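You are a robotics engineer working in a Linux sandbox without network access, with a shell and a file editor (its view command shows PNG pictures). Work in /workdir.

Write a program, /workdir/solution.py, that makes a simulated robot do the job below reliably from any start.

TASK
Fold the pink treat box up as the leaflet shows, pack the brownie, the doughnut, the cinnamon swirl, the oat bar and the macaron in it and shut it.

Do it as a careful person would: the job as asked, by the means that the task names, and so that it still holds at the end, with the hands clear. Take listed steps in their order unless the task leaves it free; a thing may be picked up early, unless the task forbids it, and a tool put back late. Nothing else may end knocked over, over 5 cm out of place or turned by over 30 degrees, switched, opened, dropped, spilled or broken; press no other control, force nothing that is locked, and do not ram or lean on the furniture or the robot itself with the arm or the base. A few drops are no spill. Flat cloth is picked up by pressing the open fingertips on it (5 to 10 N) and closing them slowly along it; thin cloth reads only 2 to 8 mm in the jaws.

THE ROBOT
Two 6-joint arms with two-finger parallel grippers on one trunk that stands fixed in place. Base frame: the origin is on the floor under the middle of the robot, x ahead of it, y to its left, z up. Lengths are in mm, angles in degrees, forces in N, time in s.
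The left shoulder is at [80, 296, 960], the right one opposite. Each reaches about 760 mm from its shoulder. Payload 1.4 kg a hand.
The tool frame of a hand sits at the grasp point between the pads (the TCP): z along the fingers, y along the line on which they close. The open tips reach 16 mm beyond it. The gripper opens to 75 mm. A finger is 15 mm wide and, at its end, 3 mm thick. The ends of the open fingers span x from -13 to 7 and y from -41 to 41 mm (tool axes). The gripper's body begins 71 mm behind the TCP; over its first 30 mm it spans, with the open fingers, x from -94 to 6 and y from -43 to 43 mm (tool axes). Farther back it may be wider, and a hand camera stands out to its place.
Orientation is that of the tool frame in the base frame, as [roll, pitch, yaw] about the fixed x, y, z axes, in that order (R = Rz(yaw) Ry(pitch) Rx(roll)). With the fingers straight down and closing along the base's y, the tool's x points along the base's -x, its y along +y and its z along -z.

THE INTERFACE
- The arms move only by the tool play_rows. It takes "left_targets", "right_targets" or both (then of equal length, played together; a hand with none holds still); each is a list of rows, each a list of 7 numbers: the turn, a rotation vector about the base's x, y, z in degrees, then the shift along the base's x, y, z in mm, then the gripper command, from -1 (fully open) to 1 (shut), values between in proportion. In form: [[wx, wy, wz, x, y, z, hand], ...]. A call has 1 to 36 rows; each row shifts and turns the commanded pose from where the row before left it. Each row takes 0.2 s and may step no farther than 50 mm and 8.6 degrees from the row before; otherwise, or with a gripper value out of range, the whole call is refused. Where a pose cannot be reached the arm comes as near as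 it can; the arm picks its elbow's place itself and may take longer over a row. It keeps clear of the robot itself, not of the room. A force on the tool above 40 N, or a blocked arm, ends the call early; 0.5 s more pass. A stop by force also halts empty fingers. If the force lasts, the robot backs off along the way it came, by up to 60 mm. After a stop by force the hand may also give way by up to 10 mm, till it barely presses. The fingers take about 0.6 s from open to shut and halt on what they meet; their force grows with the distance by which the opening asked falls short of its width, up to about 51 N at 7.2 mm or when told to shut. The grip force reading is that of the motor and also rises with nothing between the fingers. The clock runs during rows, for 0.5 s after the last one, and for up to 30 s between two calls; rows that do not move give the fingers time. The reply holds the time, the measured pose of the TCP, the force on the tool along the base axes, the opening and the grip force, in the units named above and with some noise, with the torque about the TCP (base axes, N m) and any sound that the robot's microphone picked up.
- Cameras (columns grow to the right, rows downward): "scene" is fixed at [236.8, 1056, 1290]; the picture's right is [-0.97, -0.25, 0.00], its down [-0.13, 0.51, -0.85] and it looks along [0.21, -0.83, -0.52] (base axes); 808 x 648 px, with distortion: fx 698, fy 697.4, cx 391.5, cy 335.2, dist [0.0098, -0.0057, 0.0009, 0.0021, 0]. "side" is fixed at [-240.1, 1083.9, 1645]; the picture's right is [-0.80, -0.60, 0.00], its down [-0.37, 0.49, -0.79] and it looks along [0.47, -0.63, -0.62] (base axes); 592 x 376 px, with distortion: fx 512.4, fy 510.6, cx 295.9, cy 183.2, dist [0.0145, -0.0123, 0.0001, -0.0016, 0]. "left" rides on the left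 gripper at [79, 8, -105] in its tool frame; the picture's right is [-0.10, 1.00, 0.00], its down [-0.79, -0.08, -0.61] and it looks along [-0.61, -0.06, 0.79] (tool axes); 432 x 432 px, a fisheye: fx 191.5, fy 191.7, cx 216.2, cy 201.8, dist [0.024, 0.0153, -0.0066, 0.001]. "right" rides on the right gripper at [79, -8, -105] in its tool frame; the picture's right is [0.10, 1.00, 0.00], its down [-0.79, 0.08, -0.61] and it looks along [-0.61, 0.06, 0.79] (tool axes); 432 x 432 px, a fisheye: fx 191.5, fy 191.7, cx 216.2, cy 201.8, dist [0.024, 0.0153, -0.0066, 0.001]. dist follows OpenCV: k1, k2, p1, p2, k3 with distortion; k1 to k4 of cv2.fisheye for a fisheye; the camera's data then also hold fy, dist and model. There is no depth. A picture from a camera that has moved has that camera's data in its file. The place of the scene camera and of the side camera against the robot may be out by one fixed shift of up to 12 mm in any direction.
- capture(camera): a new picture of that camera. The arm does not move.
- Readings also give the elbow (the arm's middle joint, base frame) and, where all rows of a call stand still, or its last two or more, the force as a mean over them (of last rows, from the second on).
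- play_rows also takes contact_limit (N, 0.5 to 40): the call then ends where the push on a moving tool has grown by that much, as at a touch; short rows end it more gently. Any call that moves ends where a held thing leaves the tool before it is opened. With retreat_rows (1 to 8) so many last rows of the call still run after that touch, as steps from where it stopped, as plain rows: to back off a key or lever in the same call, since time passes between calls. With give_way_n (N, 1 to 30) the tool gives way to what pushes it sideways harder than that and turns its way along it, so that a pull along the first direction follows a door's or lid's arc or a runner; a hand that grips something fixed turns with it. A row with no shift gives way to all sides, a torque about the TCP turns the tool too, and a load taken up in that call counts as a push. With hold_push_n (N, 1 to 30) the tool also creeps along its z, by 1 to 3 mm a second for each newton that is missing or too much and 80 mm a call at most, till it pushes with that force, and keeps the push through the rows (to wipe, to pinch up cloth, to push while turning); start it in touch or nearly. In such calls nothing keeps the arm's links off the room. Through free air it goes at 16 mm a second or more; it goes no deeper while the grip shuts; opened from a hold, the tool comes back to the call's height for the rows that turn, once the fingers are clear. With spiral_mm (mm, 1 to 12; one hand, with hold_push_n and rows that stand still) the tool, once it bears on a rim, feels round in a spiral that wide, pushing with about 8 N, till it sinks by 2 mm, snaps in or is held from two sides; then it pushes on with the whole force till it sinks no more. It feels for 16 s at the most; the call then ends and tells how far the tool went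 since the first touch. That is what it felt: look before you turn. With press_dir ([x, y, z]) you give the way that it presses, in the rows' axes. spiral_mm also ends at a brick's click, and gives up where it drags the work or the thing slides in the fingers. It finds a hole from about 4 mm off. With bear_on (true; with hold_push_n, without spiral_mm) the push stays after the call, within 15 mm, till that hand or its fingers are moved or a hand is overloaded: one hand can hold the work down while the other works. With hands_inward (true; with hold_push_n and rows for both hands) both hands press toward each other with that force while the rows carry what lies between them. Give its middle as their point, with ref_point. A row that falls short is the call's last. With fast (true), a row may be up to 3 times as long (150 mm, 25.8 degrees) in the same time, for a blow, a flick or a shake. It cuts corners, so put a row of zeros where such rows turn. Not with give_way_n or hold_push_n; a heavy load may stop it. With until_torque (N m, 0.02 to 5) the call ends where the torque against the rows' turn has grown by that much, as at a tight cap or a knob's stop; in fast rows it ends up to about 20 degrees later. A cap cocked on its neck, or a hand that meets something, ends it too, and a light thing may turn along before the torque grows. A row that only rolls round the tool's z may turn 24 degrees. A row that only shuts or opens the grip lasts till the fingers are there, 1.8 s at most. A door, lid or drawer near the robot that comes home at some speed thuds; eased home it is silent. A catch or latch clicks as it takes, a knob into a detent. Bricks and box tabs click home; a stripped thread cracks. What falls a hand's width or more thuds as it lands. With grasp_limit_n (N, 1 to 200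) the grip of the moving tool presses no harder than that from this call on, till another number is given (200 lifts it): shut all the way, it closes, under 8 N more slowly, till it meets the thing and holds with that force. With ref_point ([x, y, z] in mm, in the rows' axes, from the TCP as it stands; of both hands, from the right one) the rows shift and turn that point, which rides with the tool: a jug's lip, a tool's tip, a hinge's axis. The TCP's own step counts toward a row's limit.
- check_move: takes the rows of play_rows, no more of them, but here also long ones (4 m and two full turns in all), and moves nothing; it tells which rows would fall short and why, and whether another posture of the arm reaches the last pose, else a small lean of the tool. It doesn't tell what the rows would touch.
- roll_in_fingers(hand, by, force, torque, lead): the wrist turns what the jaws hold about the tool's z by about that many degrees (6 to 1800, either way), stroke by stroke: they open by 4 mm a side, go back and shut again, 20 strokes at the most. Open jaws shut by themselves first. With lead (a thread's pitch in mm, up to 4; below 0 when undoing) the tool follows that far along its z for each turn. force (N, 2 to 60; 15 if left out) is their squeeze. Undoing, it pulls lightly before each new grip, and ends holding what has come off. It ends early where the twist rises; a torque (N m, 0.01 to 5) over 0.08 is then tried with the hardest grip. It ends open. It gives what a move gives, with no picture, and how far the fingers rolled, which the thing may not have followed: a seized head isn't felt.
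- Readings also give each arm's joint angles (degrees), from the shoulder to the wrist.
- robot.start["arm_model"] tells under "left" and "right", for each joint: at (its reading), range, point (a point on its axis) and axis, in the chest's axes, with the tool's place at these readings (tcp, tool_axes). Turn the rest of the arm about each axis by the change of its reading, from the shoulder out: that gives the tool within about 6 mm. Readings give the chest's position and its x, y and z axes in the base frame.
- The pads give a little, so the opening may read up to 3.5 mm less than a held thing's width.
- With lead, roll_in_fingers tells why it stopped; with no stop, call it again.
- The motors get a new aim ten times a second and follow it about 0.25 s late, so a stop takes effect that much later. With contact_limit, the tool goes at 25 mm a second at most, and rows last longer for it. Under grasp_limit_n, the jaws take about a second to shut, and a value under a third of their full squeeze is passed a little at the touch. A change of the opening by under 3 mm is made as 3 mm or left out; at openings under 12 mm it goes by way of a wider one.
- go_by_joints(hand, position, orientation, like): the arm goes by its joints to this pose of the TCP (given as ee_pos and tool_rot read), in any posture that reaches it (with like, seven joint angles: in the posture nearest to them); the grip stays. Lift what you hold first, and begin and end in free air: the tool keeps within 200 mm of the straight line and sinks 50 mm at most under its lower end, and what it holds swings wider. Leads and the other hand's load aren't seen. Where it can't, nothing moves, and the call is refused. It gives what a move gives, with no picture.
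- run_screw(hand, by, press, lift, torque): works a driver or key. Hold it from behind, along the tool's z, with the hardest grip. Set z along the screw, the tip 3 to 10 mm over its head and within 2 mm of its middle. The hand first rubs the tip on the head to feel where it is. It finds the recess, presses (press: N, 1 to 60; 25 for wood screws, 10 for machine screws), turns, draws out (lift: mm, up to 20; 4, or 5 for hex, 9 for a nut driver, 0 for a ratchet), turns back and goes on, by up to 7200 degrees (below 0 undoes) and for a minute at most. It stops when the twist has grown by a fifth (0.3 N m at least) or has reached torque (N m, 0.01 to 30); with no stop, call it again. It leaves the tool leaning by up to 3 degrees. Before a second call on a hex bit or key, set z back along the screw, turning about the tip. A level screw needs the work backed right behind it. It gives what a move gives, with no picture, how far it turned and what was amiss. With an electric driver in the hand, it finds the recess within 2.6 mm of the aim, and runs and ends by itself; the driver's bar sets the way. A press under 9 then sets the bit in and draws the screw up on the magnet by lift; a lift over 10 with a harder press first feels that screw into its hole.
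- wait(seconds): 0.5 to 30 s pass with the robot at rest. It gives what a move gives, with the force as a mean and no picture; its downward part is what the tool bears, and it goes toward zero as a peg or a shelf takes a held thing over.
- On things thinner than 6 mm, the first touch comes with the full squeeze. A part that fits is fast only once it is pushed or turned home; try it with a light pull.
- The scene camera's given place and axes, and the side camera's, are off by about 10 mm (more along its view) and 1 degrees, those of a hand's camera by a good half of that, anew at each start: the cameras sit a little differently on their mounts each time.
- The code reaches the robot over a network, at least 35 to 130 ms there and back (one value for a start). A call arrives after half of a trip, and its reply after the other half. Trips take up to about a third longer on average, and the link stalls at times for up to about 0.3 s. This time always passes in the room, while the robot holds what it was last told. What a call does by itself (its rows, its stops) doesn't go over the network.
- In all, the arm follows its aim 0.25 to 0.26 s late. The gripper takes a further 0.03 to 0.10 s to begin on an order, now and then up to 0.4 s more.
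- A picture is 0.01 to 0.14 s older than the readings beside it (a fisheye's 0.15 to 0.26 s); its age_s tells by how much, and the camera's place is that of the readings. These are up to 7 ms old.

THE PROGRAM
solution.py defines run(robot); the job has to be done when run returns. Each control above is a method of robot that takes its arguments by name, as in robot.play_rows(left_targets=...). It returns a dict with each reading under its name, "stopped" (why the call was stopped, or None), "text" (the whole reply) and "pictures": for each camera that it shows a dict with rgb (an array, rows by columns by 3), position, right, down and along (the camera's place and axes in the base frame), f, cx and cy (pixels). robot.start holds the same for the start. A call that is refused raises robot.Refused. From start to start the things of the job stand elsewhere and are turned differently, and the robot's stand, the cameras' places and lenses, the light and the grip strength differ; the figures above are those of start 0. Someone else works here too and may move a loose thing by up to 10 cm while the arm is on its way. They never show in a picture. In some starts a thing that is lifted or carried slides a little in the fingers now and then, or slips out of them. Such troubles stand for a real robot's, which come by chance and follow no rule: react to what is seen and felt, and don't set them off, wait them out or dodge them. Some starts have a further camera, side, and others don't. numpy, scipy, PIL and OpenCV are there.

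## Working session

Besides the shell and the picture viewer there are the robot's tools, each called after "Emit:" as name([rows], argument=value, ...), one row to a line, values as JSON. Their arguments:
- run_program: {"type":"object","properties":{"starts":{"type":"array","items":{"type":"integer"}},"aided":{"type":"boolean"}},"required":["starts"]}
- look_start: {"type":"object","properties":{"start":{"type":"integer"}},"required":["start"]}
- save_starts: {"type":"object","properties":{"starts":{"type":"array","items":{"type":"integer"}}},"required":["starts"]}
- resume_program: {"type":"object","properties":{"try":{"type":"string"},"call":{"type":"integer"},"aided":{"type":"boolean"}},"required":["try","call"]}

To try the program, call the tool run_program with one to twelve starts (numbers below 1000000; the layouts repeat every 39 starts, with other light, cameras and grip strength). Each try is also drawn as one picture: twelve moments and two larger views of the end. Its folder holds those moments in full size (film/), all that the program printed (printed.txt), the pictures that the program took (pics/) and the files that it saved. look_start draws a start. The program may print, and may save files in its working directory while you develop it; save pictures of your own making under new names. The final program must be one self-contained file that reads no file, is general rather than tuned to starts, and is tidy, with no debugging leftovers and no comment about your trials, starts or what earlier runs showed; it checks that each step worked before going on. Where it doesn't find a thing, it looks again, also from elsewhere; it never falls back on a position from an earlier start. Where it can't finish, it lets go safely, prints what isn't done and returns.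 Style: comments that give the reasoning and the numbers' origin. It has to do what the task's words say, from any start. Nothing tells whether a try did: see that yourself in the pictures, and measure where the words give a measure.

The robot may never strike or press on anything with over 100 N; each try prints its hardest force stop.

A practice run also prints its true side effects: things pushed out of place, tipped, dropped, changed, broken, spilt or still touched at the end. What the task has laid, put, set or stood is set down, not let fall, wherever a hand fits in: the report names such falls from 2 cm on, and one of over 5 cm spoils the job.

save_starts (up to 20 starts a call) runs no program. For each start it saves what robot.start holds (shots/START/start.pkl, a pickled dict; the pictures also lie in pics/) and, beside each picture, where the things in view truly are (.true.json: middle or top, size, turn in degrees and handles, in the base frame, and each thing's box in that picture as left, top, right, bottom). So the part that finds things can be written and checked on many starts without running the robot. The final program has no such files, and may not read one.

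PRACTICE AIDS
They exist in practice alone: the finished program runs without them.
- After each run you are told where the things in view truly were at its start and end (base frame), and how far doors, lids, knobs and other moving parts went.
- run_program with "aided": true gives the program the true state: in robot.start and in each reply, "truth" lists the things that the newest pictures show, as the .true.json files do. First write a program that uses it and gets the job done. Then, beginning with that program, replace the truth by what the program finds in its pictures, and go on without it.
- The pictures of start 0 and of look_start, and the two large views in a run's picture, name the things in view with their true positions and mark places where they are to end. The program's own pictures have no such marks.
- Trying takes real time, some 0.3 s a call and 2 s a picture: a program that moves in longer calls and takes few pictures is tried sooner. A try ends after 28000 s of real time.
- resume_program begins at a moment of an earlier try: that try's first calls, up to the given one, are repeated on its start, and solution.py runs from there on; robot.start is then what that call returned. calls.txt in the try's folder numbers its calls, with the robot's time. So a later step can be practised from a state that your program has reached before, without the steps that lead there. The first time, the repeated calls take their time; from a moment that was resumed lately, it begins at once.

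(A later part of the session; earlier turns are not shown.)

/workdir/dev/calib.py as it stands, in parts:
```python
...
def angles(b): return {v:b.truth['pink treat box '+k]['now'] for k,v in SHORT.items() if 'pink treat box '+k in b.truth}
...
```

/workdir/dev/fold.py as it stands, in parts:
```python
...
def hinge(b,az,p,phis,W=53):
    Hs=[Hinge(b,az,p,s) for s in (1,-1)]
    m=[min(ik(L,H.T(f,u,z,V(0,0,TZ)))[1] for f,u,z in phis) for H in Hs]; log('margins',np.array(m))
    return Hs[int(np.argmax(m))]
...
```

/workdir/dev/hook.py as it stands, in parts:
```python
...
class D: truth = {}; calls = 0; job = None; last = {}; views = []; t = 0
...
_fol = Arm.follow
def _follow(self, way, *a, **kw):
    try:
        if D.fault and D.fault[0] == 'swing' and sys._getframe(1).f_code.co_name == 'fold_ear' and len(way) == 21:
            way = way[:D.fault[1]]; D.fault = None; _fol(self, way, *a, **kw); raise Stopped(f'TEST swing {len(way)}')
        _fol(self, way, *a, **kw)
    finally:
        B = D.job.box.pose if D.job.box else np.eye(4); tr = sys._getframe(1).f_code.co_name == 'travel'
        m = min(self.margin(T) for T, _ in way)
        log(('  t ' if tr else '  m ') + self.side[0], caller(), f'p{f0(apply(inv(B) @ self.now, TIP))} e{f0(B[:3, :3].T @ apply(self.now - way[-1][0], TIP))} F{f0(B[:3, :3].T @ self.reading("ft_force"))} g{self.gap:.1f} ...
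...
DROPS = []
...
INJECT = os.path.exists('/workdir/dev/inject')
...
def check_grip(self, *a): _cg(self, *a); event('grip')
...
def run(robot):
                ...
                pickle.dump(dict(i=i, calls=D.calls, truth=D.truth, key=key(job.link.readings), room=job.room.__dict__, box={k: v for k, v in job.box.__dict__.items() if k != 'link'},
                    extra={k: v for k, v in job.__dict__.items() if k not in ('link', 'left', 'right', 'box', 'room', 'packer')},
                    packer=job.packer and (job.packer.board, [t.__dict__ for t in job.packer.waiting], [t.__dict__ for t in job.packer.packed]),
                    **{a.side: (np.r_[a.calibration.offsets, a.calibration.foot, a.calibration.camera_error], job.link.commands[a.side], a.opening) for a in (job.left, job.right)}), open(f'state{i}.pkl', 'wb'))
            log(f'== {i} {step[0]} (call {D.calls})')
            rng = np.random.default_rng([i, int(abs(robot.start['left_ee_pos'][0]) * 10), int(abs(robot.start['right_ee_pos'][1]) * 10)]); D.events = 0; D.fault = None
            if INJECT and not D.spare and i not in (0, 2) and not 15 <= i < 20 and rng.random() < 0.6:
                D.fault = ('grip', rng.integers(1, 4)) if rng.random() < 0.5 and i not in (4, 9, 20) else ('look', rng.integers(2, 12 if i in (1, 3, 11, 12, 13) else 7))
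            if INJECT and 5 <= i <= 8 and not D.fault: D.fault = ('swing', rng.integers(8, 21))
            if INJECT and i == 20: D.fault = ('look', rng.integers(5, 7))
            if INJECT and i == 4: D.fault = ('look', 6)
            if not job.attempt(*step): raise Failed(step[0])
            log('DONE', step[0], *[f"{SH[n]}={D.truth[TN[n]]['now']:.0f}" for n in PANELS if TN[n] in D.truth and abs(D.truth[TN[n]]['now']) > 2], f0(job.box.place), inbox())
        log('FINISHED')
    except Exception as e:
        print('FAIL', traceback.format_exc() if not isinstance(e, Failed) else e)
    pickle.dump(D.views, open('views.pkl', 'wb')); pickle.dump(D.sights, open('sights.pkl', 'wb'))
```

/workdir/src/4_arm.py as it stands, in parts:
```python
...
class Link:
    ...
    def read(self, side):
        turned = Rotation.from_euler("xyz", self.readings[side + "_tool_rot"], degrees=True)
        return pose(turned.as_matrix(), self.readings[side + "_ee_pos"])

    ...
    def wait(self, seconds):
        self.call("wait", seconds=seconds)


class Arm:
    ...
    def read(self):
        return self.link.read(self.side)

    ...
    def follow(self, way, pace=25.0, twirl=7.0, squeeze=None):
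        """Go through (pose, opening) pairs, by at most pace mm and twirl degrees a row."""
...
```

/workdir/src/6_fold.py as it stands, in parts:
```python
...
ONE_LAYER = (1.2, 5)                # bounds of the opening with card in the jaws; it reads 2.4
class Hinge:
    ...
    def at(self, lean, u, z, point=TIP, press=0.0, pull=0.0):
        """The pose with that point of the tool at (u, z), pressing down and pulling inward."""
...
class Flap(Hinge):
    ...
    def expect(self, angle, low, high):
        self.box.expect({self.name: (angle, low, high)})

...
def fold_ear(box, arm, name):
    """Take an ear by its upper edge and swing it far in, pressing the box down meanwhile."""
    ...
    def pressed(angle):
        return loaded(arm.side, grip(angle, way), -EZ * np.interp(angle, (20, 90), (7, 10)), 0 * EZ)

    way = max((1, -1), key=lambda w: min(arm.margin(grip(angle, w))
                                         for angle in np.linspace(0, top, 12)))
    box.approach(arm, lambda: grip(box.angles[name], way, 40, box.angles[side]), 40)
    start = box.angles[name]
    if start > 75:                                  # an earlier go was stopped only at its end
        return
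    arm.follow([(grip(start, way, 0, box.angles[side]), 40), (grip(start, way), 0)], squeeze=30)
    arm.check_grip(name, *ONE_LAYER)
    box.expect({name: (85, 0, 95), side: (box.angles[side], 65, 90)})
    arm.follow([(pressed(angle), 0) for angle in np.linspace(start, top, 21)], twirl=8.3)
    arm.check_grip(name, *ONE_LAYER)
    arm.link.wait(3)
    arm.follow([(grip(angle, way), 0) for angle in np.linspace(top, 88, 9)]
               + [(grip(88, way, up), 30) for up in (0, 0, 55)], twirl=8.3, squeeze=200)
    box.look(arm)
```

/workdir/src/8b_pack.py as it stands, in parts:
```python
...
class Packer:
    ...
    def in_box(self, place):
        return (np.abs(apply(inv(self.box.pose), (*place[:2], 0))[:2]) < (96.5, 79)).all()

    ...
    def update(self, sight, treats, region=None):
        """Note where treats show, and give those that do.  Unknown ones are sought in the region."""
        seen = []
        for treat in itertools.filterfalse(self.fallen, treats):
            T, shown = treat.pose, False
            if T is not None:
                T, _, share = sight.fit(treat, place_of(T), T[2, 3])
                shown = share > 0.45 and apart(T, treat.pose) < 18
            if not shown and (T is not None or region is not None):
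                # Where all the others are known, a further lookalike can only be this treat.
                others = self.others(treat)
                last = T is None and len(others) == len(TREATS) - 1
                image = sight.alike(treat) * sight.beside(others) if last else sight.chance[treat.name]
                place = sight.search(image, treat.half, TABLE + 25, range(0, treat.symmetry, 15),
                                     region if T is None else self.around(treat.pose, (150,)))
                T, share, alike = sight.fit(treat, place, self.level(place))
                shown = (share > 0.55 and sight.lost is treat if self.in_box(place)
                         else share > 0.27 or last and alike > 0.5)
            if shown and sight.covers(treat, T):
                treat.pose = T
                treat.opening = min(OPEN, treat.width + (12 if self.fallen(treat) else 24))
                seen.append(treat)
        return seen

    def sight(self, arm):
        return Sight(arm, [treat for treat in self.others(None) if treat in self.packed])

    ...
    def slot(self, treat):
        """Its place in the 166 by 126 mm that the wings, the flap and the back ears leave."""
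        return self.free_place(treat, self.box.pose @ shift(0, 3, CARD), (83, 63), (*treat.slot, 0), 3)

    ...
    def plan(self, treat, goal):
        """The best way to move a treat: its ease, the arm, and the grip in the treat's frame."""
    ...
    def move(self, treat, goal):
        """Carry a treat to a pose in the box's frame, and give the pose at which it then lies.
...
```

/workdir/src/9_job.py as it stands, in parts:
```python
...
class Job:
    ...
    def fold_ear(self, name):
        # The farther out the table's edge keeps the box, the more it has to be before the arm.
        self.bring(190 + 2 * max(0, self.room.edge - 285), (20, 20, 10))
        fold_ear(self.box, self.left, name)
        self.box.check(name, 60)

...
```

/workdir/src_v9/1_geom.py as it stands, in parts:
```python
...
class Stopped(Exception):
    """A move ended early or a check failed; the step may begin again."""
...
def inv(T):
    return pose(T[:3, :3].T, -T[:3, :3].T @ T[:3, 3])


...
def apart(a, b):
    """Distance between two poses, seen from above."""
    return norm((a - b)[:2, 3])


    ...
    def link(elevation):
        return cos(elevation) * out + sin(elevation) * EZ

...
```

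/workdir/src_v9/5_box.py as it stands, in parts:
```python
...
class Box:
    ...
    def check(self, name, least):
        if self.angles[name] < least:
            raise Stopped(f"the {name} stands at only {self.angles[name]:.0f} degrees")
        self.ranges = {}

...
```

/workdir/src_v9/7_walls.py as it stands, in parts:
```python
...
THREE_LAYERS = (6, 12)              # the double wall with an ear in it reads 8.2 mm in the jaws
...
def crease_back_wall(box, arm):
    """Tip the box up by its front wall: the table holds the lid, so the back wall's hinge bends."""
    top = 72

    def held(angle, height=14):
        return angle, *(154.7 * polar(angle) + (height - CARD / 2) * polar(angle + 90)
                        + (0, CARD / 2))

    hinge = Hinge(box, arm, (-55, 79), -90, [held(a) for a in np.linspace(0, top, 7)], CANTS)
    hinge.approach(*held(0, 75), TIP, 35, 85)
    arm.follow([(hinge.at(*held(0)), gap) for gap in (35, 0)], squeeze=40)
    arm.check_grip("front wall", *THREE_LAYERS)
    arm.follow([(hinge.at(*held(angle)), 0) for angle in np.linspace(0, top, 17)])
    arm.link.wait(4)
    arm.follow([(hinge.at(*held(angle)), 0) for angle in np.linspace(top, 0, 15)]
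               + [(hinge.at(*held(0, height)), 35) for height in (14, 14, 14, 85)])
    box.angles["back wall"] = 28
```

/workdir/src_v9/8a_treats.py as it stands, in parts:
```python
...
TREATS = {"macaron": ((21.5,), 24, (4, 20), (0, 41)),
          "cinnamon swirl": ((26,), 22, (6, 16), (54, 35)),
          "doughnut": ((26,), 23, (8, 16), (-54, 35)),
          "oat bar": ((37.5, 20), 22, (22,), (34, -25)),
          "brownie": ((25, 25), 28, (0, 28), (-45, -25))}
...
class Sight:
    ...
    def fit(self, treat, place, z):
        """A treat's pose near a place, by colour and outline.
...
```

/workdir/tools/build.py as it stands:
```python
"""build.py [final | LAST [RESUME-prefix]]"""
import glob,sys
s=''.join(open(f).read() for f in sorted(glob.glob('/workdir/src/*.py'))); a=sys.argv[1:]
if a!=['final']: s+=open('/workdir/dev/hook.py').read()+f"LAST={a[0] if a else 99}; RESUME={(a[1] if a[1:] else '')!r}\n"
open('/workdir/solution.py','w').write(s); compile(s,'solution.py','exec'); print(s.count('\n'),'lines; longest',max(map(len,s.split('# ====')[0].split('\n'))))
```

```bash
cd /workdir; tools/lg 127_start9 15 "treats|board|PRINT|DONE"; tools/lg 127_start9 16 | cut -c1-130; tools/lg 127_start9 17 "treats|board|PRINT|DONE"; grep -l "ear:" runs/1[01]*/printed.txt runs/12[0-4]*/printed.txt runs/09*/printed.txt | xargs grep "ear:" | cut -c1-150
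```

```text
## 127_start9
1782 treats c1119 m12,-1,0(+0.70) c17,0,0(+0.48) d10,-0,0(+0.59) o14,-0,0/-0(+0.69) b14,-2,0/2(+0.86)
1782 board 496,-136,92 485,-134,-89
1790 treats c1123 m10,-1,0(+0.76) c5,-4,0(+0.38) d10,-4,0(+0.65) o14,-0,0/-0(?0.45) b14,-2,0/2(?0.07)
1792 treats c1126 m8,-1,0(+0.71)
1821 DONE pack treat 1 of 5 RS=90 LS=89 RBE=83 LBE=59 RFE=90 LFE=90 FW=90 WT=88 IW=92 LID=23 RW=98 LW=99 FL=48 417,103,-0 m(0,43,15/-9)
## 127_start9
1823 == 16 pack treat 2 of 5 (call 1143)
1834 m r aim+7 p159,-183,85 e-2,0,-3 F4,1,0 g74.5/0 | 407,108,0
1835 treats c1148 c12,-2,0(+0.50) d11,-0,0(+0.57) o14,-0,0/-0(?0.06) b14,-2,0/2(?0.06)
1836 m r aim+7 p167,-181,52 e-0,1,2 F-0,0,0 g74.5/0 | 407,108,0
1838 treats c1151 c8,-2,0(+0.46)
1840 m r pick+2 p164,-181,20 e-0,1,2 F0,-0,1 g74.5/0 | 407,108,0
1843 m r pick+3 p164,-181,18 e-0,0,0 F1,-1,0 g51.0/4 | 407,108,0
1844 m r pick+4 p164,-181,18 e-0,0,0 F0,0,0 g51.0/5 | 407,108,0
1845 m r pick+7 p163,-182,30 e-1,-0,-3 F-3,-1,-1 g51.0/5 | 407,108,0
1846 m r pick+8 p163,-182,31 e-1,-0,-2 F-1,1,-1 g51.0/5 | 407,108,0
1847 m r pick+7 p163,-182,95 e-1,-1,-3 F-3,-1,-2 g51.0/5 | 407,108,0
1848 m r pick+8 p164,-182,96 e-0,-0,-2 F-0,-0,-1 g51.0/5 | 407,108,0
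1854 m r put_back+6 p59,-32,85 e-1,-1,-2 F-3,-3,-1 g0.0/33 | 407,108,0
1855 m r put_back+7 p60,-31,86 e-0,-1,-1 F-2,-2,-1 g0.0/32 | 407,108,0
1855 PRINT pack treat 2 of 5: right arm: stopped in row 13 (right hand): the held thing left the tool; the commanded pose is now t
1872 treats c1176 c54,-156,9(+0.20)
1872 board 496,-136,92 485,-134,-89
1883 m l aim+7 p79,-220,90 e1,-0,1 F-2,2,1 g75.1/0 | 407,108,0
1884 treats c1181 c56,-162,9(+0.14) d12,-8,0(+0.58) o15,-16,0/3(+0.33) b14,-9,0/-4(+0.76)
1885 m l aim+7 p80,-226,52 e-0,1,1 F-1,2,1 g75.1/0 | 407,108,0
1886 treats c1184 c56,-168,9(+0.15)
1888 m l pick+2 p80,-233,22 e-0,-0,3 F-1,-0,1 g75.1/0 | 407,108,0
1892 m l pick+3 p79,-233,21 e-1,-0,2 F1,-1,2 g42.2/4 | 407,108,0
1892 m l pick+4 p79,-233,21 e-1,-0,2 F0,0,3 g42.2/3 | 407,108,0
1894 m l pick+7 p79,-233,32 e-0,-0,-2 F3,-3,-1 g42.2/4 | 407,108,0
1894 m l pick+8 p79,-233,32 e-1,-0,-2 F1,-0,-1 g42.2/3 | 407,108,0
1896 m l pick+7 p80,-233,97 e0,-0,-2 F5,-4,-1 g42.2/3 | 407,108,0
1897 m l pick+8 p80,-233,98 e0,-0,-1 F0,-0,-1 g42.2/3 | 407,108,0
1903 m l put+14 p55,40,51 e-1,0,-1 F1,-1,-1 g42.2/3 | 407,108,0 RBE=79
1904 look l put+15 #168 d38 n45 a0.99 z0.1 err 18.5,-6.9,0.0
1909 m l put+14 p56,38,53 e-0,-1,1 F-2,2,0 g42.2/3 | 407,108,0
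1910 look l put+15 #169 d16 n57 a0.98 z3.4 err 4.7,-2.0,1.7
1912 m l put+20 p55,38,10 e-1,-1,1 F-0,0,1 g42.2/3 | 407,108,0
1915 m l put+21 p56,39,88 e0,0,-2 F1,-1,-1 g51.3/0 | 407,108,0
1916 DONE pack treat 2 of 5 RS=89 LS=89 RBE=79 LBE=59 RFE=90 LFE=90 FW=90 WT=88 IW=92 LID=23 RW=98 LW=99 FL=48 412,106,2 m(-8,47,1
## 127_start9
1929 treats c1209 d54,-229,10(?0.00) o10,0,0/3(+0.48) b12,-2,0/1(+0.91)
1934 treats c1212 d-(?0.09)
1940 treats c1217 d-(?0.00)
1943 treats c1220 d-(?0.07)
1947 treats c1223 d-(?0.08)
1951 treats c1226 d-(?0.25)
1957 treats c1229 d-(?0.08)
1964 treats c1234 d-(?0.00)
1967 treats c1237 d-(?0.07)
1971 treats c1240 d-(?0.26)
1976 treats c1243 d-(?0.12)
1982 treats c1246 d-(?0.09)
1982 board 496,-136,92 485,-134,-89
1988 treats c1250 d-(?0.09) o8,-2,0/1(+0.69) b8,-6,0/1(+0.74)
1991 treats c1253 o6,-4,0/-0(+0.67)
2015 DONE pack treat 3 of 5 RS=89 LS=89 RBE=79 LBE=59 RFE=90 LFE=90 FW=90 WT=88 IW=92 LID=23 RW=98 LW=99 FL=48 402,105,-0 m(-8,48,15/-10) c(35,-31,17/
runs/095_start9/printed.txt:fold the left front ear: the box does not look as it should
runs/096_start9/printed.txt:fold the right front ear: the box is out of reach
runs/096_start9/printed.txt:fold the right front ear: the box is out of reach
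runs/096_start9/printed.txt:fold the right front ear: the box is out of reach
runs/096_start9/printed.txt:fold the right front ear: the box is out of reach
```

```bash
cd /workdir; grep -n "def straighten" -A8 runs/118_start224/solution.py; grep -n "slipped into" -B3 -A6 runs/118_start224/solution.py; grep -l "slipped into the box" runs/*/printed.txt
```

```text
1679:    def straighten(self, treat):
1680-        """Move a treat that has slipped into the box to its place, if need be and fingers fit."""
1681-        goal, lying = self.slot(treat), inv(self.box.pose) @ treat.pose
1682-        if apart(goal, lying) > 10 and self.lost.count(treat) < 3 and self.plan(treat, goal)[0] > -9:
1683-            return self.move(treat, goal)
1684-        return lying
1685-
1686-    def pack_one(self):
1687-        """Pack the first treat that can go straight in; while none can, bring one nearer."""
1677-            raise
1678-
1679-    def straighten(self, treat):
1680:        """Move a treat that has slipped into the box to its place, if need be and fingers fit."""
1681-        goal, lying = self.slot(treat), inv(self.box.pose) @ treat.pose
1682-        if apart(goal, lying) > 10 and self.lost.count(treat) < 3 and self.plan(treat, goal)[0] > -9:
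1683-            return self.move(treat, goal)
1684-        return lying
1685-
1686-    def pack_one(self):
--
1696-            away = {treat: norm((treat.pose[:3, 3] - MOUNT["right"])[:2]) for treat in seen}
1697-            treat, lying = ready or min(seen, key=away.get), None
1698-            if fallen:
1699:                print(f"The {treat.name} has slipped into the box.")
1700-                lying = self.straighten(treat)
1701-            elif ready:
1702-                lying = self.move(treat, self.slot(treat))
1703-            elif self.plan(treat, self.relay(treat))[0] > least:
1704-                self.move(treat, self.relay(treat))
1705-            elif away[treat] > 450 and treat.pose[0, 3] > self.room.edge + 140:
runs/118_start224/printed.txt
```

```bash
cd /workdir; cp src_v9/6_fold.py src/6_fold.py; python3 - <<'E'
def sub(f,a,b):
    s=open(f).read(); assert s.count(a)==1,(f,a); open(f,'w').write(s.replace(a,b))
sub('src/6_fold.py','''    box.expect({name: (85, 0, 95), side: (box.angles[side], 65, 90)})
    arm.follow([(pressed(angle), 0) for angle in np.linspace(start, top, 21)], twirl=8.3)
    arm.check_grip(name, *ONE_LAYER)
    arm.link.wait(3)
''','''    for angles in np.array_split(np.linspace(start, top, 21), 4):
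        # Pink before pink, a bent ear barely shows.  If it is let go, it keeps half of its swing.
        box.expect({name: (max(start, angles.mean() / 2), 0, 95), side: (box.angles[side], 65, 90)})
        arm.follow([(pressed(angle), 0) for angle in angles], twirl=8.3)
        arm.check_grip(name, *ONE_LAYER)
    box.angles[name] = 85
    arm.link.wait(3)
''')
sub('src/9_job.py','''        fold_ear(self.box, self.left, name)
''','''        if self.box.angles[name] < 78:              # else an earlier go was stopped only at its end
            fold_ear(self.box, self.left, name)
''')
sub('src/7_walls.py','''    arm.link.wait(4)
    arm.follow([(hinge.at(*held(angle)), 0) for angle in np.linspace(top, 0, 15)]
               + [(hinge.at(*held(0, height)), 35) for height in (14, 14, 14, 85)])
''','''    arm.link.wait(4)
    # An ear that stands in the hinge's way holds the hand off its arc by over 25 mm.
    bent = apart(arm.now, arm.target) < 15 and arm.gap > THREE_LAYERS[0]
    arm.follow([(hinge.at(*held(angle)), 0) for angle in np.linspace(top, 0, 15)]
               + [(hinge.at(*held(0, height)), 35) for height in (14, 14, 14, 85)])
    if not bent:
        raise Stopped("the back wall does not bend")
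''')
sub('src/8b_pack.py','''                shown = (share > 0.55 and sight.lost is treat if self.in_box(place)
                         else share > 0.27 or last and alike > 0.5)
''','''                if self.in_box(place):
                    shown = share > 0.55 and sight.lost is treat
                elif any(apart(T, other.pose) < 25 for other in others):
                    shown = share > 0.45            # a lookalike shows up to 0.26 of its colour
                else:
                    shown = share > 0.27 or last and alike > 0.5
''')
sub('src/8b_pack.py','''        """Move a treat that has slipped into the box to its place, if need be and fingers fit."""
        goal, lying = self.slot(treat), inv(self.box.pose) @ treat.pose
        if apart(goal, lying) > 10 and self.lost.count(treat) < 3 and self.plan(treat, goal)[0] > -9:
            return self.move(treat, goal)
        return lying
''','''        """Take up a treat that has slipped into the box and set it in its place, if fingers fit."""
        goal = self.slot(treat)
        if self.lost.count(treat) < 3 and self.plan(treat, goal)[0] > -9:
            return self.move(treat, goal)
        return inv(self.box.pose) @ treat.pose
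''')
sub('dev/hook.py','''    try:
        if D.fault and D.fault[0] == 'swing' and sys._getframe(1).f_code.co_name == 'fold_ear' and len(way) == 21:
            way = way[:D.fault[1]]; D.fault = None; _fol(self, way, *a, **kw); raise Stopped(f'TEST swing {len(way)}')
        _fol(self, way, *a, **kw)
''','''    try: _fol(self, way, *a, **kw)
''')
sub('dev/hook.py','''            if INJECT and 5 <= i <= 8 and not D.fault: D.fault = ('swing', rng.integers(8, 21))
''','''            if INJECT and 5 <= i <= 8 and not D.fault: D.fault = ('grip', rng.integers(2, 6))
            if INJECT and i == 15: DROPS[:] = [list(TREATS)[rng.integers(1, 5)]]
''')
E
grep -n "def apart" -A4 src/1_geom.py; cd runs; for d in 1[01]*/ 12[567]*/; do [ -f $d/log.txt ] && grep "crease_back_wall+12" $d/log.txt | awk '{print $6,$8}'; done | sort | uniq -c | sort -rn | awk '{printf "%s %s | ", $2,$3}' | cut -c1-1500; cd ..; python3 tools/build.py 99
```

```text
101:def apart(a, b):
102-    """Distance between two poses, seen from above."""
103-    return norm((a - b)[:2, 3])
104-
105-
e4,-7,25 g19.9/40 | e2,-4,19 g9.2/26 | e1,1,-0 g8.9/38 | e1,0,0 g8.9/42 | e1,-8,29 g20.1/53 | e1,-7,27 g22.0/50 | e1,-0,0 g8.7/42 | e0,1,-1 g8.8/37 | e0,1,-0 g8.9/37 | e-2,2,0 g8.8/38 | e-2,1,0 g8.8/42 | e-2,1,-0 g8.8/41 | e-2,0,1 g8.7/42 | e-2,0,1 g8.6/39 | e-2,0,-1 g8.8/37 | e-2,-1,0 g8.6/38 | e-2,-0,-2 g9.0/37 | e-1,2,3 g8.8/37 | e-1,2,1 g8.8/38 | e-1,2,-0 g8.9/40 | e-1,1,1 g8.8/34 | e-1,1,1 g8.7/41 | e-1,1,1 g8.7/37 | e-1,1,0 g8.9/36 | e-1,1,-1 g8.8/38 | e-1,1,-1 g8.8/37 | e-1,1,-1 g8.8/36 | e-1,1,-1 g8.8/35 | e-1,1,-1 g8.8/34 | e-1,1,-1 g8.6/38 | e-1,1,-0 g9.0/34 | e-1,1,-0 g8.9/38 | e-1,1,-0 g8.9/37 | e-1,0,4 g8.6/36 | e-1,0,2 g8.6/37 | e-1,0,1 g8.8/37 | e-1,0,0 g8.8/41 | e-1,0,-1 g8.8/36 | e-1,0,-0 g8.8/37 | e-1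,-1,-1 g8.9/38 | e-1,-0,2 g8.8/33 | e-1,-0,1 g8.8/38 | e-1,-0,-0 g9.0/39 | e-0,1,2 g8.7/41 | e-0,1,-1 g8.8/37 | e-0,1,-0 g8.9/38 | e-0,-7,28 g21.1/53 | e-0,-1,1 g8.8/39 | e-0,-0,2 g8.8/37 | e-0,-0,1 g8.7/42 | e-0,-0,0 g8.8/39 | e-0,-0,0 g8.8/37 | 
2297 lines; longest 103
```

```bash
cd /workdir/runs; grep -E "crease_back_wall\+12 .* e-?[0-9]+,-?[0-9]+,[12][0-9] " 1[01]*/log.txt 12[567]*/log.txt | cut -c1-170; cd ..; python3 - <<'E'
def sub(f,a,b):
    s=open(f).read(); assert s.count(a)==1,(f,a); open(f,'w').write(s.replace(a,b))
sub('src/7_walls.py','''    # An ear that stands in the hinge's way holds the hand off its arc by over 25 mm.
    bent = apart(arm.now, arm.target) < 15 and arm.gap > THREE_LAYERS[0]
''','''    # The hand ends within 5 mm of its arc; an ear in the back wall's way holds it 25 mm higher.
    bent = (arm.now - arm.target)[2, 3] < 15 and arm.gap > THREE_LAYERS[0]
''')
E
python3 tools/build.py 99
```

```text
125_start27/log.txt:1224   m l crease_back_wall+12 p-53,39,171 e2,-4,19 F-1,-3,3 g9.2/26 | 403,183,2 z838 RBE=87 LBE=86 WT=76 IW=104 BW=54
126_start15/log.txt:1195   m l crease_back_wall+12 p-51,36,178 e4,-7,25 F1,-2,24 g19.9/40 | 386,276,3 z846 BW=14
127_start13/log.txt:1153   m l crease_back_wall+12 p-54,36,179 e1,-7,27 F-2,-1,27 g22.0/50 | 402,206,3 z850 BW=3
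127_start9/log.txt:1645   m l crease_back_wall+12 p-55,36,180 e-0,-7,28 F-2,-1,26 g21.1/53 | 412,209,3 z850 BW=6
127_start9/log.txt:1714   m l crease_back_wall+12 p-54,35,182 e1,-8,29 F-1,-0,28 g20.1/53 | 413,203,3 z851 BW=7
2297 lines; longest 103
```

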